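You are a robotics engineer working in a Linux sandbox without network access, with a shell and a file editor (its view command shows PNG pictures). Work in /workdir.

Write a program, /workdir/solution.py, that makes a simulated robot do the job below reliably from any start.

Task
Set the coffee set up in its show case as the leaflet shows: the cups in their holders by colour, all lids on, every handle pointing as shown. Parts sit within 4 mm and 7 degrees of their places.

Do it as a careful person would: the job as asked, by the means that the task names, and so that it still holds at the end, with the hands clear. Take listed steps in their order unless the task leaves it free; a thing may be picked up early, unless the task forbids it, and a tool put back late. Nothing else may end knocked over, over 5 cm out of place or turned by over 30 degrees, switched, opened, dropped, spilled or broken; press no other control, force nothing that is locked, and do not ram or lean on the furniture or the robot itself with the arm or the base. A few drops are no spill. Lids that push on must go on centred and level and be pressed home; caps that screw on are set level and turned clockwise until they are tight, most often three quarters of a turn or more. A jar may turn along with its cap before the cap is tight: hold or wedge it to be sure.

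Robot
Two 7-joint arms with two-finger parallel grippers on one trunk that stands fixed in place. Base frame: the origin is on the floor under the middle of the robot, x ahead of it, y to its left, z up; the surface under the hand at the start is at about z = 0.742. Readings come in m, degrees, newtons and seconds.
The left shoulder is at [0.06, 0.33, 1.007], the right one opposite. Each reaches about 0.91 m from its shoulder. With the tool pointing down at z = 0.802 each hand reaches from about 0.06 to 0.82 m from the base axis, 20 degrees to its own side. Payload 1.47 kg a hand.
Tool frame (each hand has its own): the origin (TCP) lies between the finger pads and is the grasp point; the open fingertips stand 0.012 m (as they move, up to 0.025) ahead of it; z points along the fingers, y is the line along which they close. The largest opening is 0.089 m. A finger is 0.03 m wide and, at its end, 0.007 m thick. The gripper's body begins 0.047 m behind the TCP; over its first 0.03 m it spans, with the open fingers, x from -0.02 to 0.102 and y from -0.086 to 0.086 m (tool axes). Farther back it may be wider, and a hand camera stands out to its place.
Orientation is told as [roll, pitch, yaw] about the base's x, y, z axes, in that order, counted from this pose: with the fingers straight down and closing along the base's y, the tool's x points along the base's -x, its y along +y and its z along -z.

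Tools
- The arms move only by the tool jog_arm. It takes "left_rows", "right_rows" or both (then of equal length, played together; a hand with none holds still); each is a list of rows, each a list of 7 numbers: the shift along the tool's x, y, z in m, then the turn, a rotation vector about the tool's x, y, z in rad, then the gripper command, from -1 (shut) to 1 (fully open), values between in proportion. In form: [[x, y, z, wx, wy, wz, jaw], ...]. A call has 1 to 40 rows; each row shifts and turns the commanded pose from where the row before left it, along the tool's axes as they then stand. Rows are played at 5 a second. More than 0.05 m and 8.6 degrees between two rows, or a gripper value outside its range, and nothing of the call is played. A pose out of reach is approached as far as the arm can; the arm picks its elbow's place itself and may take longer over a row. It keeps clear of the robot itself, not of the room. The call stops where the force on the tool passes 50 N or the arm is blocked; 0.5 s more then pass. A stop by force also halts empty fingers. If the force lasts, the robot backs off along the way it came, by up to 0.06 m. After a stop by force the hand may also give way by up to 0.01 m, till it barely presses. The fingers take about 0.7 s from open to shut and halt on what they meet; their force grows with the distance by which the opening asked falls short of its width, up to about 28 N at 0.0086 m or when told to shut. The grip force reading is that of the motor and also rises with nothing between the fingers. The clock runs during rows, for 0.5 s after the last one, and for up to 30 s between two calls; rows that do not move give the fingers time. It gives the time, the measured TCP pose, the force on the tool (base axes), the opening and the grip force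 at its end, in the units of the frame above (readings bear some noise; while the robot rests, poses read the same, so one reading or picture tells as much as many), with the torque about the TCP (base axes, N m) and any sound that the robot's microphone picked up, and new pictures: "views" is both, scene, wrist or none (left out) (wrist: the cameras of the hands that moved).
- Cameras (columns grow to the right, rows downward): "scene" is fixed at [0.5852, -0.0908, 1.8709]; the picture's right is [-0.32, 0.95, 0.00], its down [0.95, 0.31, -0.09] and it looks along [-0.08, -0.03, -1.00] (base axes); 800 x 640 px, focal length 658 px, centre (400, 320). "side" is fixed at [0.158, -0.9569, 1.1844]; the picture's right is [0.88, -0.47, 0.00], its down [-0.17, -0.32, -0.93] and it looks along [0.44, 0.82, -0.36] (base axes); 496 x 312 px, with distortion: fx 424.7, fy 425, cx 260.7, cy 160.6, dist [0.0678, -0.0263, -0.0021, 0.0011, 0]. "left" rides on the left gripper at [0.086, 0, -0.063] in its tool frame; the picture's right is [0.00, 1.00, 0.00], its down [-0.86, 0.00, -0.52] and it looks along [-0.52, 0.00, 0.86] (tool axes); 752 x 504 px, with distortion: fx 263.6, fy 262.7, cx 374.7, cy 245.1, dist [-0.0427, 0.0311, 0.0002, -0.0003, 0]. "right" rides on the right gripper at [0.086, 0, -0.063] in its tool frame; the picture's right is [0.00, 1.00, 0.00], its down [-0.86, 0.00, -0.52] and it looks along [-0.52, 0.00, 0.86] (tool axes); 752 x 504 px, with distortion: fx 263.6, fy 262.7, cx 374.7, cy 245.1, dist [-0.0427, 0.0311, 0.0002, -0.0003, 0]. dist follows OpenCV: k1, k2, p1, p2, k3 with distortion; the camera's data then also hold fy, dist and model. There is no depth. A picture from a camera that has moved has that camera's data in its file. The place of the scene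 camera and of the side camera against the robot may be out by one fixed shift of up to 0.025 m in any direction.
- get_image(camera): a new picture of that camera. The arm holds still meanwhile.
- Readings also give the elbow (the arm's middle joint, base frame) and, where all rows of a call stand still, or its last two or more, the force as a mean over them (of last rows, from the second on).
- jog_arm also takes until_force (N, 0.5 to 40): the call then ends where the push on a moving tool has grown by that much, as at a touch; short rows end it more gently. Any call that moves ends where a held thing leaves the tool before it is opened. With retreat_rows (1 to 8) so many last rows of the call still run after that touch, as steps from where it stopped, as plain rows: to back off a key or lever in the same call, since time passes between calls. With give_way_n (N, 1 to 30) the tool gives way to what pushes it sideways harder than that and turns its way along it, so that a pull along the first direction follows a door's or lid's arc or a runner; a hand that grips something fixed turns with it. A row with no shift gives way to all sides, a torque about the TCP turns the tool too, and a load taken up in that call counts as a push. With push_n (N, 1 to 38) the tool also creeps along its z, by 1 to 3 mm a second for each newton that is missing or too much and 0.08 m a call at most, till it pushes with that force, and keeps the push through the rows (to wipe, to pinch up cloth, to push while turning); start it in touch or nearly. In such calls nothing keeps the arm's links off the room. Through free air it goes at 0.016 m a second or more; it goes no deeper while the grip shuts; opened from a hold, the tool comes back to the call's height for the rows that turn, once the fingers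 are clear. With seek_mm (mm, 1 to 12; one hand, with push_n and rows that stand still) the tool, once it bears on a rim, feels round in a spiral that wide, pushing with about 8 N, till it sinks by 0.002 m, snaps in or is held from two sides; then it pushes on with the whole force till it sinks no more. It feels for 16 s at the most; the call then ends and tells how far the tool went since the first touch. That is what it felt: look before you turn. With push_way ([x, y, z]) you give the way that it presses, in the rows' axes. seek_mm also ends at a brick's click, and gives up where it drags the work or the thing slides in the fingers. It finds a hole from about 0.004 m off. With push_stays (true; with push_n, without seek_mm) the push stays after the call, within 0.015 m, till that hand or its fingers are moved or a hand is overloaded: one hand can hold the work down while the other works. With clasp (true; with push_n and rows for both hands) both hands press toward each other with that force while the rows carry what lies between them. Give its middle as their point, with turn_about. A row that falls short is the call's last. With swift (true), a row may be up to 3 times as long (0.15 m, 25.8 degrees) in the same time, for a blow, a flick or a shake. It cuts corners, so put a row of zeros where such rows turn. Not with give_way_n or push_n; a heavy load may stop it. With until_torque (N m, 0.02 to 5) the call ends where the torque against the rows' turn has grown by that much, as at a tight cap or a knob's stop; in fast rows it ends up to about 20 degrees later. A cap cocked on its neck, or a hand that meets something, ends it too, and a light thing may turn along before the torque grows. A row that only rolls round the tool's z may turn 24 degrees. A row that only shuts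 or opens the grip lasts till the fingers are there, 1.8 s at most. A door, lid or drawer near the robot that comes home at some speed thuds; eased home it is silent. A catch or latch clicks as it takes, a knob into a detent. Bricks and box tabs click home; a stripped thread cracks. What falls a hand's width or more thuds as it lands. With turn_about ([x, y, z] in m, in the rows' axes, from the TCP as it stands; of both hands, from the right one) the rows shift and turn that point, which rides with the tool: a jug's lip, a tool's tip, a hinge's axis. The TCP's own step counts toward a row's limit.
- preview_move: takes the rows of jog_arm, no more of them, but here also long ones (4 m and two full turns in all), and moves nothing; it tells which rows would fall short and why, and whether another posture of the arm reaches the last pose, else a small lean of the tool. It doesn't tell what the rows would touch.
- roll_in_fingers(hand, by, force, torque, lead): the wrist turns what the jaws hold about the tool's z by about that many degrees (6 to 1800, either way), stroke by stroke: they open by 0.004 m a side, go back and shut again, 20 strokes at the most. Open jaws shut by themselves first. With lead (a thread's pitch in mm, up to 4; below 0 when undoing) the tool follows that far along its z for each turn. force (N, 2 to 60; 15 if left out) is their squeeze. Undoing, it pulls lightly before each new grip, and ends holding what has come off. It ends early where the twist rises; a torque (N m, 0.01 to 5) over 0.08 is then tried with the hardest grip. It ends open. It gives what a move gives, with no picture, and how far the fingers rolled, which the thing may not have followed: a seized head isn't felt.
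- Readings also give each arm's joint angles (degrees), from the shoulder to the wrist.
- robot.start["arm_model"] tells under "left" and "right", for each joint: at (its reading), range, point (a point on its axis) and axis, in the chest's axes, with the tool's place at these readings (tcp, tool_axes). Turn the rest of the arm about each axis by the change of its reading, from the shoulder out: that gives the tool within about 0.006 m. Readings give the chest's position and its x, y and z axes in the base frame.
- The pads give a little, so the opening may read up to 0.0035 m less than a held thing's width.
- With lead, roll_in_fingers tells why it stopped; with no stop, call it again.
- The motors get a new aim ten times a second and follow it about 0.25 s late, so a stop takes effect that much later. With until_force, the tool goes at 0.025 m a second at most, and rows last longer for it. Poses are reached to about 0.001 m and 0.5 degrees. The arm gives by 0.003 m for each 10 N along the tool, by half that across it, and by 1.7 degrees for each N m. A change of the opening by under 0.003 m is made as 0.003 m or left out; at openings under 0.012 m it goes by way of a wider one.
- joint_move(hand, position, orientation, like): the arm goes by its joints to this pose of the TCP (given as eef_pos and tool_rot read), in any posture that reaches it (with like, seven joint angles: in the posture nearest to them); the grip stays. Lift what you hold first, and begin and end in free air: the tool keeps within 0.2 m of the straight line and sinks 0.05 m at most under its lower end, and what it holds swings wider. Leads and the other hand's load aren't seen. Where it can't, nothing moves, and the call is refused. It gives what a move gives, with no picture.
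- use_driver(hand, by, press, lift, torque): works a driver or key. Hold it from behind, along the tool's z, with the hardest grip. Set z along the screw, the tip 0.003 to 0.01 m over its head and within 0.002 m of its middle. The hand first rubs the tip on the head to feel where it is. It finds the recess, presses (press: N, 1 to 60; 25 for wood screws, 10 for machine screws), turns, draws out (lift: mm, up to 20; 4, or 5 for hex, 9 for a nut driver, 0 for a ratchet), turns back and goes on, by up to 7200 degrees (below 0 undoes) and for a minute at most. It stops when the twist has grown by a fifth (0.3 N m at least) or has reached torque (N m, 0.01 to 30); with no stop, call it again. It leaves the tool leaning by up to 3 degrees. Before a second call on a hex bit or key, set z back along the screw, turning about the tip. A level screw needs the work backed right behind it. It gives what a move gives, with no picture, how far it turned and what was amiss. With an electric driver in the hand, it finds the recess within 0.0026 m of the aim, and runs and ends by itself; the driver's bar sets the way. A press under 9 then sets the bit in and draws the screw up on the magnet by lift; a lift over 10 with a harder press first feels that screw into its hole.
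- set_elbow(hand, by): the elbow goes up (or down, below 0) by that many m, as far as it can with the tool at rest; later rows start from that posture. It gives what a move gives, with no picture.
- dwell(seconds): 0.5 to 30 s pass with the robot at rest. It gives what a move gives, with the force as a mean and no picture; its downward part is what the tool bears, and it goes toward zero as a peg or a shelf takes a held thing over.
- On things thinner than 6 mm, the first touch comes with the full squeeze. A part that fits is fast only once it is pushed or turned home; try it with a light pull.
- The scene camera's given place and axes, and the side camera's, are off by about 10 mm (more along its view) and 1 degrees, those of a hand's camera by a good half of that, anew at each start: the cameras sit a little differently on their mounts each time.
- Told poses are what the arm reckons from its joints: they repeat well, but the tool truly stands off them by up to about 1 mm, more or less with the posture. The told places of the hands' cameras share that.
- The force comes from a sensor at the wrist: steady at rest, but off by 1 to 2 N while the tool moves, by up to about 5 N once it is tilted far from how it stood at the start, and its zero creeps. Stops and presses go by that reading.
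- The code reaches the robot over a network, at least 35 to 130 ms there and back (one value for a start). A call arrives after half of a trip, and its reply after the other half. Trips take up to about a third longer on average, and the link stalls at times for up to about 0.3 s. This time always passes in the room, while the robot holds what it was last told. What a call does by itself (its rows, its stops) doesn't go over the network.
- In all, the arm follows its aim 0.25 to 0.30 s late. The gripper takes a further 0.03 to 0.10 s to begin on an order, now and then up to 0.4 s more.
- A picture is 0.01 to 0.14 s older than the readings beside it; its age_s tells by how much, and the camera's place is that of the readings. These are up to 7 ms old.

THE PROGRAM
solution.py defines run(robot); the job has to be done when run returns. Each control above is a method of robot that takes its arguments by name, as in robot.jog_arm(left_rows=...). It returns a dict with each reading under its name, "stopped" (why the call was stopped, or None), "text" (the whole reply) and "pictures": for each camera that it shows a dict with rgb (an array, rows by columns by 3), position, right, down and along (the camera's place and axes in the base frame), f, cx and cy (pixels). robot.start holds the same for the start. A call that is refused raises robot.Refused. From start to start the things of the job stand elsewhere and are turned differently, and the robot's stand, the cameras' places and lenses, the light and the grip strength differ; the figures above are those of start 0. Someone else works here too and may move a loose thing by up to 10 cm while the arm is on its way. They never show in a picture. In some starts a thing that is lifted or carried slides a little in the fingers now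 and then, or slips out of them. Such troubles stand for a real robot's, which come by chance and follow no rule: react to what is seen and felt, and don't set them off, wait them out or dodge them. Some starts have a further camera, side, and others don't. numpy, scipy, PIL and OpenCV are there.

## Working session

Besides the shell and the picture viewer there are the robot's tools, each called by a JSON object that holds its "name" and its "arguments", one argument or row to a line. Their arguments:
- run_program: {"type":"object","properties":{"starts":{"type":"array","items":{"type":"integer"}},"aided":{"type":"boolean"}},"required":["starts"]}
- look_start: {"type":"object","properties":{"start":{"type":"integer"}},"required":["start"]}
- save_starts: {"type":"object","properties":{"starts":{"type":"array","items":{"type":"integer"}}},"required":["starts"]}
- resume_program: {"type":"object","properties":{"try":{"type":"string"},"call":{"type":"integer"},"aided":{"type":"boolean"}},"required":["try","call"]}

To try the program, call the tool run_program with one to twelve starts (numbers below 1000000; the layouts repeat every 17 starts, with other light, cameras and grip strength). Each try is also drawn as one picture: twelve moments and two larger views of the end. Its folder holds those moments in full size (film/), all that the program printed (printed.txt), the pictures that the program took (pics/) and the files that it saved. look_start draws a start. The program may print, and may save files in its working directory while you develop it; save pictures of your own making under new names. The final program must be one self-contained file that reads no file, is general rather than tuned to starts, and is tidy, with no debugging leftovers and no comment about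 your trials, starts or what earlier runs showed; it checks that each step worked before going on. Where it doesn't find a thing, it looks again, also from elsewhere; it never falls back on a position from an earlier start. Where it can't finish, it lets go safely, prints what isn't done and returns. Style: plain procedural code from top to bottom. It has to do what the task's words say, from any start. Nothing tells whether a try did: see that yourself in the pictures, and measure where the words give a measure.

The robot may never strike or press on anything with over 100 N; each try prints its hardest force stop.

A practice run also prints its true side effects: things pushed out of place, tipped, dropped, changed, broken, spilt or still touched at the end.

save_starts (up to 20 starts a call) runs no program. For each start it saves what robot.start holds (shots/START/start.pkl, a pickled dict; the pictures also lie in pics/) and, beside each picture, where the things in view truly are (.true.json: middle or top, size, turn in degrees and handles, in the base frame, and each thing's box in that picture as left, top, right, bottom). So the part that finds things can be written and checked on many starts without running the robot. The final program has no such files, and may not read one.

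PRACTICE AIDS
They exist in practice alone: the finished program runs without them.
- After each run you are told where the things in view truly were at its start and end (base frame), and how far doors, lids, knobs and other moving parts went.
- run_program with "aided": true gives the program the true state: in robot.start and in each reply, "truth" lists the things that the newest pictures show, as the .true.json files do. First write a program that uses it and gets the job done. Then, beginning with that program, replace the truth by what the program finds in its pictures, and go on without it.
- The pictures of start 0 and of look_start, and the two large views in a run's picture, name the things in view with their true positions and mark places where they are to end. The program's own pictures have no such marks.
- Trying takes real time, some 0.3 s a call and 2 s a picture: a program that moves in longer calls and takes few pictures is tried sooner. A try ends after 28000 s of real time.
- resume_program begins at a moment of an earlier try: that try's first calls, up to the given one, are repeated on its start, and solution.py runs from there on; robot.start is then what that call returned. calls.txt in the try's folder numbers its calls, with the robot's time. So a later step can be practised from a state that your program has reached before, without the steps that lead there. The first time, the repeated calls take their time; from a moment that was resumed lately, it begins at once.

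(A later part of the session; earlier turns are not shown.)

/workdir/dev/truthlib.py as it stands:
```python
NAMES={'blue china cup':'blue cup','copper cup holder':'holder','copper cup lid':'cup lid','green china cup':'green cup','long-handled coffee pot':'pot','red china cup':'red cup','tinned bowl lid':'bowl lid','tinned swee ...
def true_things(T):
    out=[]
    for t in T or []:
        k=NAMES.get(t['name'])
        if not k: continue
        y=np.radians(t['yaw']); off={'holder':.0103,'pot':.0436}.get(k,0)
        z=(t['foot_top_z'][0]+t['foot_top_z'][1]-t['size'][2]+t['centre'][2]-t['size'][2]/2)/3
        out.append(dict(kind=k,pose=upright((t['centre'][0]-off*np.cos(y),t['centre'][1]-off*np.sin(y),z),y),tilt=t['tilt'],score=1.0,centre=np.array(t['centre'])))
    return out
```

```bash
cd /workdir && ls && wc -l src/*.py dev/*.py && cat build.sh && cat src/a_model.py src/b_hand.py
```

```text
build.sh
dev
mont.py
pics
runs
shots
solution.py
src
start0
tr.py
v
  214 src/a_model.py
   53 src/b_hand.py
  261 src/c_vision.py
  167 src/d_plan.py
  165 src/e_robot.py
  189 src/f_job.py
   63 dev/cal0.py
   21 dev/cal1.py
   15 dev/common.py
   83 dev/hooks.py
   56 dev/k0.py
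   22 dev/ov0.py
   21 dev/prof.py
   27 dev/t1.py
   24 dev/t2.py
   16 dev/t3.py
   10 dev/truthlib.py
 1407 total
#!/bin/bash
cd /workdir; cat src/[a-y]_*.py > solution.py
if [ "$1" != final ]; then echo >> solution.py; cat dev/truthlib.py dev/hooks.py $2 >> solution.py; fi
python3 -c "import solution" && wc -l solution.py
"""Sets the coffee set up in its show case, in the order of the leaflet.

The empty case serves to calibrate the cameras. Parts are found by matching their outlines and
colours, first in the scene camera, then from close by with a hand camera. Each part is looked at
before it is taken, while it is held and after it is set down. Poses are 4 x 4 matrices; a part's
own frame has its origin under its foot, z along its axis and x toward its handle.
"""
import cv2
import numpy as np
from scipy.ndimage import map_coordinates
from scipy.optimize import least_squares
from scipy.spatial.transform import Rotation

MM = 0.001
UP = np.array([0.0, 0.0, 1.0])
HANDS = ("right", "left")

# ---------------------------------------------------------------- the set (sizes in mm)
# profile: (radius, height) from the middle of the foot to the middle of the top; rim: the corner
# that shows as an edge all round; top: the colour from that corner of the profile on;
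# grip: the height and width at which the part is held, and how far the fingertips reach past there.
CUP = dict(profile=[(0, 0), (13.5, 0), (18.5, 6), (21.5, 13), (22.5, 20), (22.5, 40), (20, 40), (0, 40)],
           rim=5, top=(6, "grey"), grip=(37, 44.5, 6.5))
KNOB = [(3, 22), (3, 24), (5, 25), (5, 33.5), (0.5, 40), (0, 40)]
PARTS = {
    "pot": dict(profile=[(0, 0), (26.5, 0), (28.5, 2), (28.7, 12), (28, 22), (25, 37), (21.5, 50), (22, 57),
                         (26, 66), (0, 66)],
                rim=8, colour="copper", top=(8, "copper"), grip=(65, 51.5, 23),
                handle=[(23, 50), (116, 88.5)], wire=2.2),
    "bowl": dict(profile=[(0, 0), (20, 0), (21.5, 2), (21.5, 12), (27, 15), (28.5, 18), (28.7, 43), (29.5, 45.5),
                          (0, 45.5)],
                 rim=7, colour="grey", top=(7, "grey"), grip=(44, 58, 19)),
    "bowl lid": dict(profile=[(0, 0), (23, 0), (25, 2), (25, 4.9), (29.5, 5), (29.5, 7), (27.5, 7.5), (25, 13),
                              (19.5, 18.5)] + KNOB,
                     rim=5, colour="grey", top=(9, "brass"), grip=(30, 12.3, 6.5)),
    "holder": dict(profile=[(0, 0), (17, 0), (18.5, 2), (18.5, 12), (24, 15), (25.7, 18), (26.2, 41), (27, 43.5),
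                            (0, 43.5)],
                   rim=7, colour="copper", top=(7, "copper"), grip=(42, 54, 19),
                   handle=[(27, 23), (36, 22), (42.5, 26), (45.7, 33), (43, 39.5), (37, 40.5), (27, 37)], wire=1.8),
    "blue cup": dict(CUP, colour="blue"),
    "red cup": dict(CUP, colour="red"),
    "green cup": dict(CUP, colour="green"),
    "cup lid": dict(profile=[(0, 0), (16.5, 0), (18.3, 2), (18.3, 4.9), (24, 5), (24, 7), (22.3, 7.5), (20.5, 13),
                             (16.5, 18.5)] + KNOB,
                    rim=5, colour="copper", top=(9, "brass"), grip=(30, 12.3, 6.5)),
}

# The case's frame lies on the table under its middle, x the way that all handles are to point.
CASE_HALF = np.array([150, 88]) * MM
VELVET_SIZE = np.array([282, 158]) * MM
CASE_TOP, VELVET, WELL_FLOOR = 25 * MM, 23 * MM, 13 * MM
WELLS = np.array([(15, 40, 29.8), (-85, 40, 22.8), (-100, -42, 19.8), (-10, -42, 19.8), (80, -42, 19.8)]) * MM
LEAFLET = np.array([420, 150, 265]) * MM  # its width, how far it leans back, its height

# The leaflet's steps: the part, its well, the height of its foot, the step whose part carries it.
STEPS = [("pot", 0, 13, None), ("bowl", 1, 13, None), ("bowl lid", 1, 54, 1),
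         ("holder", 2, 13, None), ("holder", 3, 13, None), ("holder", 4, 13, None),
         ("blue cup", 2, 29, 3), ("red cup", 3, 29, 4), ("green cup", 4, 29, 5),
         ("cup lid", 2, 64, 6), ("cup lid", 3, 64, 7), ("cup lid", 4, 64, 8)]


# ---------------------------------------------------------------- geometry
def norm(v):
    return np.linalg.norm(v, axis=-1)


def unit(v):
    return v / (norm(v)[..., None] + 1e-12)


def dot(a, b):
    return (a * b).sum(-1)


def frame(position=(0, 0, 0), turn=(0, 0, 0)):
    pose = np.eye(4)
    pose[:3, :3] = Rotation.from_rotvec(turn).as_matrix()
    pose[:3, 3] = position
    return pose


def upright(position, yaw=0.0):
    return frame(position, (0, 0, yaw))


def nudged(pose, shift, turn=(0, 0, 0)):
    """The pose shifted, and turned about its own origin, both in base axes."""
    new = frame(pose[:3, 3] + shift, turn)
    new[:3, :3] = new[:3, :3] @ pose[:3, :3]
    return new


def to_base(pose, points):
    return points @ pose[:3, :3].T + pose[:3, 3]


def to_local(pose, points):
    return (points - pose[:3, 3]) @ pose[:3, :3]


def yaw_of(pose):
    return np.arctan2(pose[1, 0], pose[0, 0])


def tilt_of(pose):
    return np.degrees(np.arccos(np.clip(pose[2, 2], -1, 1)))


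def wrap(angle):
    return (angle + np.pi) % (2 * np.pi) - np.pi


def grid(*axes):
    return np.stack(np.meshgrid(*axes, indexing="ij"), -1).reshape(-1, len(axes)).astype(float)


def polar(radius, angle, height):
    return np.stack(np.broadcast_arrays(radius * np.cos(angle), radius * np.sin(angle), height), -1)


def ring_angles(radius, spacing):
    count = max(3, int(2 * np.pi * radius / spacing))
    return np.arange(count) * 2 * np.pi / count


def along(line, spacing):
    """Even samples of a polyline: their places, directions and segment numbers."""
    counts = np.ceil(norm(np.diff(line, axis=0)) / spacing).astype(int)
    segment = np.repeat(np.arange(len(counts)), counts)
    share = np.concatenate([(np.arange(n) + 0.5) / n for n in counts])
    step = line[segment + 1] - line[segment]
    return line[segment] + share[:, None] * step, unit(step), segment


def build_shape(part):
    """Samples a part's corners, flanks, skin and handle, in m."""
    profile = np.array(part["profile"]) * MM
    normal = unit(np.diff(profile, axis=0))[:, ::-1] * (1, -1)
    corners = []
    for i in range(1, len(profile) - 1):
        a = ring_angles(profile[i, 0], 3 * MM)
        corners.append((polar(profile[i, 0], a, profile[i, 1]), polar(1, a + np.pi / 2, 0),
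                        polar(normal[i - 1, 0], a, normal[i - 1, 1]), polar(normal[i, 0], a, normal[i, 1]),
                        np.full(len(a), i == part["rim"])))
    skin = []
    for (radius, height), _, i in zip(*along(profile, 5 * MM)):
        a = ring_angles(radius, 6 * MM)
        colour = part["top"][1] if i >= part["top"][0] else part["colour"]
        skin.append((polar(radius, a, height), polar(normal[i, 0], a, normal[i, 1]), np.full(len(a), colour)))
    shape = dict(profile=profile, radius=profile[:, 0].max(), height=profile[-1, 1],
                 grip=np.array(part["grip"]) * MM, flanks=along(profile, 3 * MM)[:2], wire=part.get("wire", 0) * MM,
                 corners=[np.concatenate(c) for c in zip(*corners)], skin=[np.concatenate(c) for c in zip(*skin)],
                 handle=(np.zeros((0, 3)), np.zeros((0, 3))))
    if shape["wire"]:
        shape["handle"] = along(np.array([(r, 0, z) for r, z in part["handle"]]) * MM, 4 * MM)[:2]
    shape["cloud"] = np.vstack([shape["corners"][0], shape["skin"][0], shape["handle"][0]])
    return shape


SHAPES = {kind: build_shape(part) for kind, part in PARTS.items()}


def cloud_of(thing):
    return to_base(thing["pose"], SHAPES[thing["kind"]]["cloud"])


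def middle_of(thing):
    return to_base(thing["pose"], UP * SHAPES[thing["kind"]]["height"] / 2)


def inside(shape, points, depth):
    """Which points, in the part's frame, lie that deep within its body."""
    radius, height = shape["profile"][1:-1].T
    return norm(points[..., :2]) < np.interp(points[..., 2], height, radius, left=0, right=0) - depth


def in_sight(shape, points, eye):
    ray = points[:, None] + unit(eye - points)[:, None] * np.linspace(2 * MM, 60 * MM, 16)[:, None]
    return ~inside(shape, ray, 0.3 * MM).any(1)


def part_outline(shape, eye):
    """The edges that a part shows to an eye, as points and directions in the part's frame."""
    points, ways, below, above, rim = shape["corners"]
    edge = rim | ((dot(eye - points, below) > 0) != (dot(eye - points, above) > 0))
    points, ways = [points[edge]], [ways[edge]]
    (radius, height), (outward, upward) = (a.T for a in shape["flanks"])
    cosine = (radius + outward / (upward + 1e-9) * (eye[2] - height)) / (norm(eye[:2]) + 1e-9)
    grazed = abs(cosine) < 1
    wire, wire_way = shape["handle"]
    for side in (-1, 1):
        a = np.arctan2(eye[1], eye[0]) + side * np.arccos(cosine[grazed])
        points += [polar(radius[grazed], a, height[grazed]),
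                   wire + side * shape["wire"] * unit(np.cross(wire_way, eye - wire))]
        ways += [polar(outward[grazed], a, upward[grazed]), wire_way]
    points, ways = np.vstack(points), np.vstack(ways)
    seen = in_sight(shape, points, eye)
    return points[seen], ways[seen]


def case_outline(eye):
    """The edges of what an eye sees of the wells' pale floors, in the case's frame."""
    points, ways = [], []
    for x, y, radius in WELLS:
        a = ring_angles(radius, 4 * MM)
        for height, other in ((VELVET, WELL_FLOOR), (WELL_FLOOR, VELVET)):
            ring = polar(radius, a, height) + (x, y, 0)
            through = ring + (eye - ring) * (other - height) / (eye[2] - height)
            seen = norm(through[:, :2] - (x, y)) < radius
            points.append(ring[seen])
            ways.append(polar(1, a + np.pi / 2, 0)[seen])
    return np.vstack(points), np.vstack(ways)


# ---------------------------------------------------------------- the hand and the arm
FULL_OPENING = 88.7 * MM
TOOL_DOWN = np.diag([-1.0, 1.0, -1.0, 1.0])
SHOULDERS = {"left": np.array([0.06, 0.33, 1.007]), "right": np.array([0.06, -0.33, 1.007])}
UPPER_ARM, FOREARM, WRIST_SIDE, WRIST_BACK = 0.2977, 0.3512, 0.076, 0.247
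UPPER_ARM_KINK, FOREARM_KINK = np.radians([10.16, 12.75])


def fingertip(opening):
    """How far the fingertips stand ahead of the TCP; the fingers swing on 55 mm links."""
    return np.sqrt(0.055 ** 2 - (opening / 2 - 0.0089) ** 2) - 0.030


def hand_boxes(opening):
    """Low and high corners of the hand's +y half: pad, finger, knuckle, body, camera, wrist."""
    y, tip = opening / 2, fingertip(opening)
    return np.array([[(-0.015, y, tip - 0.055), (0.015, y + 0.007, tip)],
                     [(-0.009, y, tip - 0.055), (0.009, y + 0.014, tip - 0.008)],
                     [(-0.018, y * 0.6, tip - 0.075), (0.018, y + 0.028, tip - 0.048)],
                     [(-0.025, 0, -0.150), (0.025, 0.086, -0.047)],
                     [(0, 0, -0.090), (0.105, 0.025, -0.047)],
                     [(-0.050, 0, -0.300), (0.050, 0.055, -0.077)]])


def box_corners(boxes):
    half = np.array([grid(*box.T) for box in boxes])
    return np.concatenate([half, half * (1, -1, 1)])


def posture(hand, tools):
    """For tool poses: the elbow-up joint angles, the stretch left to the arm and the wrist's place."""
    x, z = tools[..., :3, 0], tools[..., :3, 2]
    heel = tools[..., :3, 3] - WRIST_BACK * z - SHOULDERS[hand]
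    forearm = unit(heel * (1, 1, 0))
    for _ in range(8):
        wrist = heel - WRIST_SIDE * unit(forearm - dot(forearm, z)[..., None] * z)
        span = np.clip(norm(wrist), 0.1, UPPER_ARM + FOREARM - 1e-6)
        heading, rise = np.arctan2(wrist[..., 1], wrist[..., 0]), np.arcsin(unit(wrist)[..., 2])
        at_shoulder = np.arccos((UPPER_ARM ** 2 + span ** 2 - FOREARM ** 2) / (2 * UPPER_ARM * span))
        at_wrist = np.arccos((FOREARM ** 2 + span ** 2 - UPPER_ARM ** 2) / (2 * FOREARM * span))
        slope = rise - at_wrist - FOREARM_KINK
        forearm = polar(np.cos(slope), heading, np.sin(slope))
    side = unit(forearm - dot(forearm, z)[..., None] * z)
    elbow_axis, wrist_axis = polar(1, heading + np.pi / 2, 0), np.cross(side, z)
    mirror = 1 if hand == "right" else -1
    angles = [mirror * heading, np.pi / 2 - rise - at_shoulder - UPPER_ARM_KINK, 0 * heading,
              at_shoulder + at_wrist + UPPER_ARM_KINK + FOREARM_KINK,
              mirror * np.arctan2(dot(np.cross(elbow_axis, wrist_axis), forearm), dot(elbow_axis, wrist_axis)),
              np.arccos(np.clip(dot(forearm, z), -1, 1)),
              mirror * np.arctan2(dot(np.cross(side, x), z), dot(side, x))]
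    return np.degrees(np.stack(angles, -1)), UPPER_ARM + FOREARM - norm(wrist), wrist + SHOULDERS[hand]
```

```bash
cd /workdir && cat src/c_vision.py
```

```text
# ---------------------------------------------------------------- pictures
# Hue and its spread in degrees, and the least saturation, with the table taken as neutral.
HUES = {"copper": (31, 18, 0.13), "brass": (68, 20, 0.24), "red": (4, 15, 0.22), "green": (142, 35, 0.15),
        "blue": (-116, 30, 0.18), "velvet": (-5, 20, 0.45)}
SURE = 0.35  # the likeness from which a part counts as seen


def project(view, points):
    local = to_local(view["pose"], points)
    x, y = (np.clip(local[..., i] / np.maximum(local[..., 2], 1e-3), -2, 2) for i in (0, 1))
    k1, k2, p1, p2, k3 = view["dist"]
    r2 = x * x + y * y
    radial = 1 + r2 * (k1 + r2 * (k2 + r2 * k3))
    bent = (x * radial + 2 * p1 * x * y + p2 * (r2 + 2 * x * x), y * radial + 2 * p2 * x * y + p1 * (r2 + 2 * y * y))
    return np.stack(bent, -1) * view["focal"] + view["centre"]


def on_level(view, pixels, height):
    """Where the rays through these pixels meet a level plane."""
    flat = (np.reshape(pixels, (-1, 1, 2)) - view["centre"]) / view["focal"]
    flat = cv2.undistortPoints(flat, np.eye(3), view["dist"])[:, 0]
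    rays, eye = np.c_[flat, np.ones(len(flat))] @ view["pose"][:3, :3].T, view["pose"][:3, 3]
    return eye + rays * (height - eye[2]) / np.minimum(rays[:, 2:], -1e-3)


def lookup(image, pixels):
    column = np.clip(np.rint(pixels[..., 0]).astype(int), 0, image.shape[1] - 1)
    row = np.clip(np.rint(pixels[..., 1]).astype(int), 0, image.shape[0] - 1)
    return image[row, column]


def blur(image, sigma):
    return cv2.GaussianBlur(image, (0, 0), sigma)


def make_view(picture, correction, table):
    """A picture with its corrected camera, its edges, its colours and the pixels that can be trusted."""
    axes = np.array([picture[key] for key in ("right", "down", "along")]).T
    told = frame(picture["position"], Rotation.from_matrix(axes).as_rotvec())
    view = dict(told=told, pose=told @ correction, focal=np.array([picture["f"], picture.get("fy", picture["f"])]),
                centre=np.array([picture["cx"], picture["cy"]]), dist=np.array(picture.get("dist", np.zeros(5)), float))
    rgb = np.asarray(picture["rgb"], np.float32)
    red, green, blue = np.log(blur(rgb, 0.7) + 10).transpose(2, 0, 1)
    chroma = np.dstack([red - green, green - blue])
    view["light"] = (red + green + blue) / 3
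    view["free"] = np.pad(np.ones(np.subtract(rgb.shape[:2], 6), np.uint8), 3)

    tone = np.dstack([view["light"], 2 * blur(chroma, 0.6)])
    dx, dy = cv2.Scharr(tone, -1, 1, 0) / 32, cv2.Scharr(tone, -1, 0, 1) / 32
    view["energy"] = dot(dx, dx) + dot(dy, dy)
    view["grain"] = np.dstack([dot(dx, dx) - dot(dy, dy), 2 * dot(dx, dy)])
    noise = max(6 * np.median(view["energy"]), 0.03 ** 2)
    view["edges"] = view["grain"] / (view["energy"] + noise)[..., None]

    pixels = project(view, grid(np.arange(0.3, 0.9, 0.01), np.arange(-0.7, 0.35, 0.01), [table]))
    pixels = pixels[lookup(view["free"], pixels) > 0]
    samples = lookup(chroma, pixels) if len(pixels) > 50 else chroma[::8, ::8].reshape(-1, 2)
    pale = samples[norm(samples) <= max(0.35, np.percentile(norm(samples), 10))]
    chroma = chroma - np.median(pale, 0)
    hue, saturation = np.arctan2(chroma[..., 1], chroma[..., 0]), norm(chroma)
    view["colours"] = {name: np.clip(2 * (1.3 - abs(wrap(hue - np.radians(middle))) / np.radians(spread)), 0, 1)
                       * np.clip(2 * saturation / least - 1, 0, 1) for name, (middle, spread, least) in HUES.items()}
    view["colours"]["grey"] = np.clip((0.36 - saturation) / 0.12, 0, 1)
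    view["chroma"] = chroma
    return view


def without(view, clouds):
    """The view with the pixels that these bodies cover taken out."""
    free = view["free"].copy()
    for cloud in clouds:
        cloud = cloud[to_local(view["pose"], cloud)[:, 2] > 0.02]
        if len(cloud):
            hull = cv2.convexHull(np.rint(project(view, cloud)).astype(np.int32))
            cv2.fillConvexPoly(free, hull, 0)
            cv2.polylines(free, [hull], True, 0, 3)
    return dict(view, free=free)


def outline(view, kind, pose):
    """The edges of a part, or of the case's wells: places, pixels and unit normals in the picture."""
    eye = to_local(pose, view["pose"][:3, 3])
    points, ways = case_outline(eye) if kind == "case" else part_outline(SHAPES[kind], eye)
    points, ways = to_base(pose, points), ways @ pose[:3, :3].T
    pixels = project(view, points)
    return points, pixels, unit(project(view, points + 1e-4 * ways) - pixels)[:, ::-1] * (1, -1)


def doubled(normals):
    return np.stack([normals[:, 0] ** 2 - normals[:, 1] ** 2, 2 * normals[:, 0] * normals[:, 1]], -1)


def match_edges(view, kind, pose, reach):
    """Pairs outline points with the picture's edges up to reach pixels away: places, edge pixels, normals, weights."""
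    points, pixels, normals = outline(view, kind, pose)
    steps = np.arange(-reach - 0.5, reach + 0.6, 0.5)
    line = pixels[:, None] + steps[:, None] * normals[:, None]
    a, b = (map_coordinates(view["grain"][..., i], [line[..., 1], line[..., 0]], order=1) for i in (0, 1))
    turned = doubled(normals)
    strength = np.sqrt(np.maximum(a * turned[:, :1] + b * turned[:, 1:], 0))
    left, here, right = strength[:, :-2], strength[:, 1:-1], strength[:, 2:]
    merit = (here >= left) * (here > right) * here / (here + 0.15) * np.exp(-(steps[1:-1] / reach) ** 2)
    best = (np.arange(len(points)), merit.argmax(1))
    left, here, right = left[best], here[best], right[best]
    offset = steps[best[1] + 1] + 0.25 * np.clip((right - left) / (abs(2 * here - left - right) + 1e-6), -1, 1)
    found = pixels + offset[:, None] * normals
    weight = (merit[best] > 0) * here ** 2 / (here ** 2 + 0.06 ** 2) * lookup(view["free"], pixels)
    return points, found, normals, weight * lookup(view["free"], found)


def fit(views, kind, pose, freedom, reaches=(4, 3, 2, 2)):
    """Moves a pose onto the pictures' edges; freedom is how unsure it is, in mm and degrees along the base's axes."""
    scale = np.r_[np.array(freedom[:3]) * MM, np.radians(freedom[3:])]
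    pivot = UP * (0 if kind == "case" else SHAPES[kind]["grip"][0])
    moved = np.zeros(6)
    for reach in reaches:
        terms = []
        for view in views:
            points, found, normals, weight = match_edges(view, kind, pose, reach)
            pixels, arms = project(view, points), points - to_base(pose, pivot)
            motions = [*np.eye(3)[:, None]] + [np.cross(axis, arms) for axis in np.eye(3)]
            slopes = np.stack([dot(project(view, points + 1e-4 * m) - pixels, normals) for m in motions], 1)
            terms.append((slopes * scale / 1e-4, dot(found - pixels, normals), weight))
        slopes, gaps, weight = (np.concatenate(term) for term in zip(*terms))
        step = np.zeros(6)
        for width in (reach, reach / 2, reach / 3, reach / 3):
            trust = weight / (1 + ((gaps - slopes @ step) / width) ** 2)
            step = np.linalg.solve(slopes.T * trust @ slopes + np.eye(6), slopes.T @ (trust * gaps) - moved)
        moved += step
        pose = nudged(pose @ frame(pivot), *(step * scale).reshape(2, 3)) @ frame(-pivot)
    return pose


def likeness(view, kind, pose, shifts=np.zeros((1, 3))):
    """From 0 to 1, how well the picture shows this part at the pose, for each of the shifts."""
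    def mean(image, points, least, weigh=lambda values: values):
        pixels = project(view, points + shifts[:, None])
        free = lookup(view["free"], pixels)
        return (weigh(lookup(image, pixels)) * free).sum(1) / np.maximum(free.sum(1), least * len(points) + 1e-9)

    points, _, normals = outline(view, kind, pose)
    score = np.maximum(mean(view["edges"], points, 0.5, lambda values: dot(values, doubled(normals))), 0)
    skin, facing, colours = SHAPES[kind]["skin"]
    front = dot(unit(to_local(pose, view["pose"][:3, 3]) - skin), facing) > 0.3
    for colour in set(colours[front]):
        patch = skin[front & (colours == colour)]
        share = mean(view["colours"][colour], to_base(pose, patch[::1 + len(patch) // 30]), 0.3)
        least = 0.05 if colour == PARTS[kind]["colour"] else 0.4
        score = score * np.clip(least + share / 0.7, 0, 1)
    return score


def turn_to_handle(views, kind, pose):
    """The pose turned about its axis to where the pictures show the thin brass handle."""
    wire = SHAPES[kind]["handle"][0]
    angles = np.radians(np.arange(360))
    points = polar(wire[:, 0], angles[:, None], wire[:, 2])
    score = 0
    for view in views:
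        pixels = project(view, to_base(pose, points))
        seen = in_sight(SHAPES[kind], points.reshape(-1, 3), to_local(pose, view["pose"][:3, 3]))
        seen = seen.reshape(len(angles), -1) * lookup(view["free"], pixels)
        brass = lookup(view["colours"]["brass"], pixels)
        thin = brass - (np.roll(brass, 12, 0) + np.roll(brass, -12, 0)) / 2
        score = score + (thin * seen).sum(1) / np.maximum(seen.sum(1), len(wire) / 2)
    score = sum(np.roll(score, k) * (3 - abs(k)) for k in range(-2, 3))
    return pose @ upright((0, 0, 0), angles[score.argmax()])


def find_case(view, table):
    """The empty case's pose from its five wells in the red velvet, or None."""
    velvet = (view["colours"]["velvet"] > 0.5).astype(np.uint8)
    spots = []
    contours, family = cv2.findContours(velvet, cv2.RETR_CCOMP, cv2.CHAIN_APPROX_NONE)
    for contour, links in zip(contours, family[0] if contours else []):
        if links[3] >= 0 and len(contour) > 30:
            middle, radius = cv2.minEnclosingCircle(on_level(view, contour, table + VELVET)[:, :2].astype(np.float32))
            if 0.012 < radius < 0.04:
                spots.append(middle)
    spots = np.array(spots).reshape(-1, 2) @ (1, 1j)
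    wells = WELLS[:, :2] @ (1, 1j)
    best, least = None, 0.045
    for i, j, a, b in grid(range(len(spots)), range(len(spots)), range(5), range(5)).astype(int):
        if i != j and a < b:
            turn = np.exp(1j * np.angle((spots[j] - spots[i]) / (wells[b] - wells[a])))
            origin = (spots[i] + spots[j] - turn * (wells[a] + wells[b])) / 2
            misfit = np.minimum(abs((origin + turn * wells)[:, None] - spots).min(1), 0.025).sum()
            if misfit < least:
                best, least = upright((origin.real, origin.imag, table), np.angle(turn)), misfit
    return best


def follow_case(view, case):
    """The case's pose from the outline of its velvet, turned about as it was; as it was if that isn't seen whole."""
    velvet = cv2.morphologyEx((view["colours"]["velvet"] > 0.5).astype(np.uint8), cv2.MORPH_OPEN, np.ones((5, 5)))
    for contour in cv2.findContours(velvet, cv2.RETR_EXTERNAL, cv2.CHAIN_APPROX_SIMPLE)[0]:
        middle, size, angle = cv2.minAreaRect(on_level(view, contour, case[2, 3] + VELVET)[:, :2].astype(np.float32))
        if abs(np.sort(size)[::-1] - VELVET_SIZE).max() < 0.008 and norm(middle - case[:2, 3]) < 0.2:
            turn = wrap(2 * (np.radians(angle + 90 * (size[0] < size[1])) - yaw_of(case))) / 2
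            return upright((*middle, case[2, 3]), yaw_of(case) + turn)
    return case


def find_leaflet(view, case):
    """The leaflet's pose (x along its foot, y the way it leans) from its bright face beside the case, or None."""
    around = to_base(case, polar(np.arange(0.22, 0.3, 0.01)[:, None], ring_angles(0.25, 0.01), 0))
    bright = view["light"] > np.percentile(lookup(view["light"], project(view, around)), (55, 93)).mean()
    bright = cv2.morphologyEx(bright.astype(np.uint8), cv2.MORPH_CLOSE, np.ones((5, 5)))
    bright = cv2.morphologyEx(bright, cv2.MORPH_OPEN, np.ones((9, 9)))
    for contour in cv2.findContours(bright, cv2.RETR_EXTERNAL, cv2.CHAIN_APPROX_SIMPLE)[0]:
        corners = on_level(view, cv2.approxPolyDP(cv2.convexHull(contour), 12, True), case[2, 3])
        for a, b in zip(corners, np.roll(corners, 1, 0)):
            away = (a + b) / 2 - case[:3, 3]
            way = (b - a) * np.sign(np.cross(b - a, away)[2])
            if abs(norm(way) - LEAFLET[0]) < 0.04 and norm(away) < 0.3 and abs(unit(way) @ unit(away)) < 0.7:
                return upright((a + b) / 2, np.arctan2(way[1], way[0]))
    return None


def over_case(case, points):
    return (abs(to_local(case, points)[..., :2]) < CASE_HALF).all(-1)


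def overlap(one, other):
    room = 0.7 * (SHAPES[one["kind"]]["radius"] + SHAPES[other["kind"]]["radius"])
    return norm((middle_of(one) - middle_of(other))[:2]) < room


def settle(view, kind, pose):
    """An upright part, fitted from a rough place, with its handle found and its likeness."""
    pose = fit([view], kind, pose, (5, 5, 0, 0, 0, 0))
    if SHAPES[kind]["wire"]:
        pose = fit([view], kind, turn_to_handle([view], kind, pose), (2, 2, 0, 0, 0, 3), (2, 2))
    return dict(kind=kind, pose=pose, score=likeness(view, kind, pose)[0])


def detect(view, case, cells):
    """The parts that stand upright in these 3 cm cells of the table, the surest first."""
    cells = cells[~over_case(case, cells)]
    shifts = grid(*[np.arange(-15, 15, 3) * MM] * 2, [0])
    pixels = project(view, cells[:, None] + 2 * shifts + 0.03 * UP)
    busy = (lookup(norm(view["edges"]) > 0.5, pixels) * lookup(view["free"], pixels)).mean(1) > 0.04
    soft = dict(view, edges=blur(view["edges"], 1.0))
    found = []
    for kind, part in PARTS.items():
        rough = []
        for cell in cells[busy & (lookup(view["colours"][part["colour"]], pixels).mean(1) > 0.03)]:
            scores = likeness(soft, kind, upright(cell), shifts)
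            rough.append(dict(kind=kind, pose=upright(cell + shifts[scores.argmax()]), score=scores.max()))
        found += [settle(view, kind, thing["pose"]) for thing in strongest(rough, 0.1)[:10]]
    return strongest(found, SURE)


def strongest(things, least):
    kept = []
    for thing in sorted(things, key=lambda t: -t["score"]):
        if thing["score"] > least and not any(overlap(thing, other) for other in kept):
            kept.append(thing)
    return kept
```

```bash
cd /workdir && cat src/d_plan.py src/e_robot.py
```

```text
# ---------------------------------------------------------------- planning
LEANS = np.array([-18, -12, -6, 0, 6, 12, 18, 24, 30, 36, 42, 48, 54, 60, 68])  # degrees; above 0 the camera rises
HEADINGS = np.arange(0, 360, 15)
CELL, MAP_CORNER, MAP_CELLS = 2 * MM, np.array([-0.1, -1.1]), (700, 1000)
MARGINS = (2, 4, 8, 14)  # mm of room beside the hand, from what it must have to what it likes
PENALTIES = (np.inf, 2.5, 1.0, 0.3)
SPREAD = 16 * MM  # how much wider than the part the fingers are as they come and go


def hand_cloud(opening):
    """Points all over the hand, in the tool's frame."""
    clouds = []
    for (low, high), spacing in zip(hand_boxes(opening), np.array([4, 5, 8, 10, 7, 14]) * MM):
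        points = grid(*[np.linspace(a, b, int((b - a) / spacing) + 2) for a, b in zip(low, high)])
        clouds.append(points[((points == low) | (points == high)).any(1)])
    return np.vstack(clouds + [cloud * (1, -1, 1) for cloud in clouds])


def build_grasps(shape):
    """The tool's poses in the part's frame, by lean and heading, and which of them keep clear of the part."""
    height, width, depth = shape["grip"]
    grasps = np.zeros((len(LEANS), len(HEADINGS), 4, 4))
    for i, lean in enumerate(np.radians(LEANS)):
        # A leaning hand takes a shallow grip with the lower corner of its pads.
        aside = np.clip(lean / 0.5, -1, 1) * (8 * MM if depth < 10 * MM else 0)
        pad = np.array([-aside, 0, fingertip(width) - depth * (1 - 0.25 * abs(np.sin(lean)))])
        for j, heading in enumerate(np.radians(HEADINGS)):
            grasps[i, j] = upright(height * UP, heading) @ frame(turn=(0, lean, 0)) @ TOOL_DOWN @ frame(-pad)

    def strikes(points, boxes, room):
        local = (points - grasps[..., None, :3, 3]) @ grasps[..., :3, :3]
        local[..., 1] = abs(local[..., 1])
        return np.any([((local > low - room) & (local < high + room)).all(-1).any(-1) for low, high in boxes], 0)

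    blocked = strikes(shape["corners"][0], hand_boxes(width), -1.5 * MM)
    for opening in (width, width + SPREAD):
        blocked |= strikes(shape["handle"][0], hand_boxes(opening), 6 * MM)
    return grasps, ~blocked


GRASPS = {kind: build_grasps(shape) for kind, shape in SHAPES.items()}


def map_index(points):
    index = np.clip((points[..., :2] - MAP_CORNER) / CELL, 0, np.subtract(MAP_CELLS, 1)).astype(int)
    return index[..., 0], index[..., 1]


def widened(heights, margin):
    size = 2 * int(round(margin / CELL)) + 1
    return cv2.dilate(heights, cv2.getStructuringElement(cv2.MORPH_ELLIPSE, (size, size)))


def leaflet_cloud(world):
    if world["leaflet"] is None:
        return np.zeros((0, 3))
    return to_base(world["leaflet"], grid(np.linspace(-0.5, 0.5, 80), np.linspace(0, 1, 50))[:, [0, 1, 1]] * LEAFLET)


def height_map(world, spared):
    """How high things reach over each cell of the table, with one part left out."""
    heights = np.full(MAP_CELLS, world["case"][2, 3], np.float32)
    top = to_base(world["case"], grid(*[np.linspace(-half, half, 60) for half in CASE_HALF], [CASE_TOP]))
    for cloud in [top, leaflet_cloud(world)] + [cloud_of(t) for t in all_things(world) if t is not spared]:
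        np.maximum.at(heights, map_index(cloud), cloud[:, 2])
    return cv2.morphologyEx(heights, cv2.MORPH_CLOSE, np.ones((4, 4)))


def all_things(world):
    return [*world["placed"].values(), *world["loose"]]


def strain(hand, tools):
    """How awkward these tool poses are for the arm; infinite where it can't take them."""
    angles, slack, _ = posture(hand, tools)
    twist, bend, roll = abs(angles[..., 4]), angles[..., 5], abs(angles[..., 6])
    able = (slack > 2 * MM) & (angles[..., 3] < 160) & (twist < 110) & (bend > 12) & (roll < 160)
    cost = np.maximum(0, 1 - slack / 0.015) + np.maximum(0, roll - 135) / 40 + twist / 90
    return np.where(able, cost + np.maximum(0, 25 - bend) / 25, np.inf)


def pose_costs(hand, tools, opening, maps):
    """The cost of coming straight down to each of these tool poses."""
    costs = np.maximum(strain(hand, tools), strain(hand, frame(0.09 * UP) @ tools))
    able = np.isfinite(costs)
    points = hand_cloud(opening) @ tools[able][:, :3, :3].transpose(0, 2, 1) + tools[able][:, None, :3, 3]
    under_wrist = polar(np.arange(0, 0.1, 0.015)[:, None], ring_angles(0.09, 0.02), -0.07).reshape(-1, 3)
    points = np.concatenate([points, posture(hand, tools[able])[2][:, None] + under_wrist], 1)
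    index = map_index(points)
    hits = [np.where((points[..., 2] < heights[index] + MM).any(1), penalty, 0)
            for heights, penalty in zip(maps, PENALTIES)]
    costs[able] += np.max(hits, 0)
    return costs


def free_spots(world, thing, heights):
    """Poses on the open table, in easy reach, where a part can be set down to be taken anew."""
    shape, case = SHAPES[thing["kind"]], world["case"]
    room = cv2.distanceTransform((heights < case[2, 3] + 5 * MM).astype(np.uint8), cv2.DIST_L2, 5) * CELL
    spots = grid(np.arange(0.34, 0.72, 0.01), case[1, 3] + np.arange(-0.42, 0.42, 0.01), [case[2, 3]])
    near = [norm((spots - SHOULDERS[hand])[:, :2]) for hand in HANDS]
    poses = []
    for handy in (near[0] < 0.66, near[1] < 0.66, np.maximum(*near) < 0.68):
        for yaw in yaw_of(case) + np.radians([0, 90, 180, 270] if shape["wire"] else [0]):
            wire = to_base(upright((0, 0, 0), yaw), shape["handle"][0])
            clear = np.minimum(room[map_index(spots)] - shape["radius"],
                               room[map_index(spots[:, None] + wire)].min(1, initial=1) + 0.015)
            way = norm(spots - thing["pose"][:3, 3]) + norm(spots - case[:3, 3]) - 6 * np.minimum(clear, 0.06)
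            way[~handy | (clear < 0.03) | (np.minimum(*near) < 0.36)] = np.inf
            if np.isfinite(way.min()):
                poses.append(upright(spots[way.argmin()], yaw))
    return poses


def plan_move(world, thing, goal, favoured=None):
    """The best way to take a part to its goal, or else to a spot on the way from where it can get there."""
    shape, (grasps, allowed) = SHAPES[thing["kind"]], GRASPS[thing["kind"]]
    heights = height_map(world, thing)
    maps = [widened(heights, margin * MM) for margin in MARGINS]
    own = np.where(allowed, (LEANS[:, None] / 24) ** 2 + abs(LEANS[:, None]) / 40, np.inf)

    def options(pose):
        return {hand: (pose_costs(hand, pose @ grasps, shape["grip"][1] + SPREAD, maps),
                       posture(hand, pose @ grasps)[0][..., 6]) for hand in HANDS}

    def best_between(starts, ends, end):
        plans = []
        for hand in HANDS:
            (first, first_roll), (last, last_roll) = starts[hand], ends[hand]
            costs = (own + first)[..., None] + last[:, None] + abs(first_roll[..., None] - last_roll[:, None]) / 400
            if shape["wire"]:
                costs = np.where(np.eye(len(HEADINGS)), costs, np.inf)
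            i, j, k = np.unravel_index(costs.argmin(), costs.shape)
            plans.append(dict(cost=costs[i, j, k] - (hand == favoured), hand=hand, grasp=grasps[i, j], final=end is goal,
                              goal=end @ upright((0, 0, 0), np.radians(HEADINGS[k] - HEADINGS[j]))))
        return min(plans, key=lambda plan: plan["cost"])

    here, there = options(thing["pose"]), options(goal)
    best = best_between(here, there, goal)
    if best["cost"] > 4:
        for spot in free_spots(world, thing, heights):
            midway = options(spot)
            plan = best_between(here, midway, spot)
            plan["cost"] += best_between(midway, there, goal)["cost"] + 3
            best = min(best, plan, key=lambda plan: plan["cost"])
    return best if np.isfinite(best["cost"]) else None


def within_reach(hand, tool):
    """The tool pose, drawn toward the shoulder as far as the arm's length asks."""
    for _ in range(150):
        if posture(hand, tool)[1] > 2 * MM:
            break
        tool = nudged(tool, 3 * MM * unit((SHOULDERS[hand] - tool[:3, 3]) * (1, 1, 0)))
    return tool


def viewpoint(hand, target, roll, lean=0, lean_way=0, distance=0.27):
    """A tool pose whose camera sees the target: rolled from camera-outward and leaning, in degrees."""
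    outward = np.arctan2(*(target - SHOULDERS[hand])[1::-1])
    turn = frame(turn=polar(np.radians(lean), outward + np.radians(lean_way - 90), 0))
    tool = turn @ upright((0, 0, 0), outward + np.radians(180 + roll)) @ TOOL_DOWN
    tool[:3, 3] = target - tool[:3, :3] @ (np.array([0.086, 0, -0.063]) + distance * np.array([-0.3, 0, 0.95]))
    tool[2, 3] = max(tool[2, 3], target[2] + distance - 0.1)
    return within_reach(hand, tool)


# ---------------------------------------------------------------- moving and looking
FREE_AIR = 0.19  # the TCP's height over the table from which the arm may swing
SWEEP = [("right", 0.55, -0.15), ("right", 0.4, -0.45), ("right", 0.7, -0.55), ("left", 0.45, 0.1), ("left", 0.68, 0.25)]


def tool_pose(world, hand):
    reading = world["reading"]
    turn = Rotation.from_euler("xyz", reading[hand + "_tool_rot"], degrees=True)
    return frame(reading[hand + "_eef_pos"], turn.as_rotvec()) @ TOOL_DOWN


def opening_of(world, hand):
    return world["reading"][hand + "_opening"]


def turn_between(start, end):
    return Rotation.from_matrix(start[:3, :3].T @ end[:3, :3]).as_rotvec()


def glide(robot, world, hand, poses, step=0.04, **options):
    """Moves the tool along straight lines through these poses; True if nothing stopped it and it got there."""
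    rows, last, jaw = [], world["aim"][hand], 2 * world["jaw"][hand] / FULL_OPENING - 1
    for pose in poses:
        shift, turn = pose[:3, 3] - last[:3, 3], turn_between(last, pose)
        count = int(max(norm(shift) / step, np.degrees(norm(turn)) / 8)) + 1
        for i in range(count):
            axes = (last @ frame(turn=turn * i / count))[:3, :3]
            rows.append(np.r_[shift @ axes / count, turn / count, jaw].tolist())
        last = pose
    rows.append([0, 0, 0, 0, 0, 0, float(jaw)])
    for first in range(0, len(rows), 40):
        world["reading"] = robot.jog_arm(**{hand + "_rows": rows[first:first + 40]}, **options)
        if world["reading"]["stopped"]:
            break
    arrived = not world["reading"]["stopped"] and norm((tool_pose(world, hand) - last)[:3, 3]) < 4 * MM
    world["aim"][hand] = last if arrived else tool_pose(world, hand)
    return arrived


def swing(robot, world, hand, pose):
    """Takes the arm by its joints to a pose in free air, elbow up; True if it got there."""
    try:
        world["reading"] = robot.joint_move(
            hand=hand, position=pose[:3, 3].tolist(), like=np.clip(posture(hand, pose)[0], -175, 175).tolist(),
            orientation=Rotation.from_matrix((pose @ TOOL_DOWN)[:3, :3]).as_euler("xyz", degrees=True).tolist())
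    except robot.Refused:
        return False
    world["aim"][hand] = tool_pose(world, hand) if world["reading"]["stopped"] else pose
    return not world["reading"]["stopped"]


def set_jaw(robot, world, hand, opening):
    world["jaw"][hand] = min(opening, FULL_OPENING)
    glide(robot, world, hand, [])


def at_height(world, hand, pose, height):
    """The tool pose raised to at least that height over the table."""
    return within_reach(hand, nudged(pose, UP * max(0, world["table"] + height - pose[2, 3])))


def rise(robot, world, hand):
    """Lifts the hand straight up and on to where it can swing freely."""
    aim = world["aim"][hand]
    if aim[2, 3] < world["table"] + FREE_AIR - 0.01:
        glide(robot, world, hand, [at_height(world, hand, aim, height) for height in (0.13, FREE_AIR)])


def park(robot, world, hand):
    """Takes a hand out of the scene camera's sight and out of the other hand's way."""
    heading = np.radians(65 if hand == "left" else -85)
    pose = upright(SHOULDERS[hand] + polar(0.28, heading, 0.03), heading + np.pi) @ TOOL_DOWN
    if norm((world["aim"][hand] - pose)[:3, 3]) > 0.01:
        rise(robot, world, hand)
        swing(robot, world, hand, pose)


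def travel(robot, world, hand, pose):
    """Brings a hand through free air to a place over this pose, with the other hand parked."""
    park(robot, world, HANDS[hand == "right"])
    rise(robot, world, hand)
    return swing(robot, world, hand, at_height(world, hand, pose, FREE_AIR))


def look(robot, world, camera):
    """A new view; in a hand's camera the fingers are taken out."""
    if camera in HANDS:
        world["reading"] = robot.dwell(seconds=0.5)
    picture = robot.get_image(camera=camera)["pictures"][camera]
    view = make_view(picture, world["correction"][camera], world["table"])
    if camera in HANDS:
        fingers = box_corners(hand_boxes(opening_of(world, camera))[:3])
        view = without(view, to_base(tool_pose(world, camera), fingers))
    return view


def unhidden(world, view, pose, spared=None):
    """The view without the parts that stand nearer to the camera than this pose."""
    eye = view["pose"][:3, 3]
    return without(view, [cloud_of(thing) for thing in all_things(world)
                          if thing is not spared and norm(thing["pose"][:3, 3] - eye) < norm(pose[:3, 3] - eye)])


# ---------------------------------------------------------------- calibration
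def fit_wells(view, table):
    """The case's pose as this view alone has it, or None."""
    case = find_case(view, table)
    if case is None:
        return None
    case = fit([view], "case", case, (10, 10, 15, 1, 1, 2), (12, 8, 5, 3, 2, 2))
    weight = match_edges(view, "case", case, 1)[3]
    return case if weight.mean() > 0.5 else None


def calibrate_hand(robot, world, hand):
    """Finds how a hand's camera sits on its mount, and the case's pose, from views of the wells from all sides."""
    matches = []
    for roll, lean, lean_way in ((-150, 10, 0), (-80, 25, -40), (0, 40, 0), (80, 25, 40), (150, 0, 0)):
        roll *= 1 if hand == "right" else -1
        if travel(robot, world, hand, viewpoint(hand, to_base(world["case"], VELVET * UP), roll, lean, lean_way)):
            view = look(robot, world, hand)
            case = fit_wells(view, world["table"])
            if case is not None:
                points, found, normals, weight = match_edges(view, "case", case, 2)
                matches.append((view, to_local(case, points), found, normals * weight[:, None]))
                start = np.r_[np.zeros(6), case[:3, 3], yaw_of(case)]

    def misfit(x):
        mount, case = frame(x[:3], x[3:6]), upright(x[6:9], x[9])
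        return np.concatenate([dot(project(dict(view, pose=view["told"] @ mount), to_base(case, points)) - found, normals)
                               for view, points, found, normals in matches])

    if len(matches) < 4:
        return None
    result = least_squares(misfit, start, loss="soft_l1", x_scale=1e-3)
    if np.percentile(abs(result.fun), 90) > 1.5:
        return None
    world["correction"][hand] = frame(result.x[:3], result.x[3:6])
    return upright(result.x[6:9], result.x[9])


def calibrate(robot, world):
    """Finds the case and corrects all three cameras by it; True if that worked."""
    for hand in HANDS:
        park(robot, world, hand)
    world["case"] = find_case(look(robot, world, "scene"), world["table"])
    for hand, x, y in SWEEP:
        if world["case"] is None and travel(robot, world, hand, viewpoint(hand, np.array([x, y, world["table"]]), 0, 10,
                                                                         distance=0.42)):
            world["case"] = find_case(look(robot, world, hand), world["table"])
    for hand in HANDS[::-1]:
        if world["case"] is not None:
            world["case"] = calibrate_hand(robot, world, hand)
    if world["case"] is None:
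        return False
    world["table"] = world["case"][2, 3]
    park(robot, world, "right")
    view = look(robot, world, "scene")
    case = fit_wells(view, world["table"])
    if case is None:
        return False
    world["correction"]["scene"] = np.linalg.inv(view["told"]) @ world["case"] @ np.linalg.inv(case) @ view["pose"]
    return True
```

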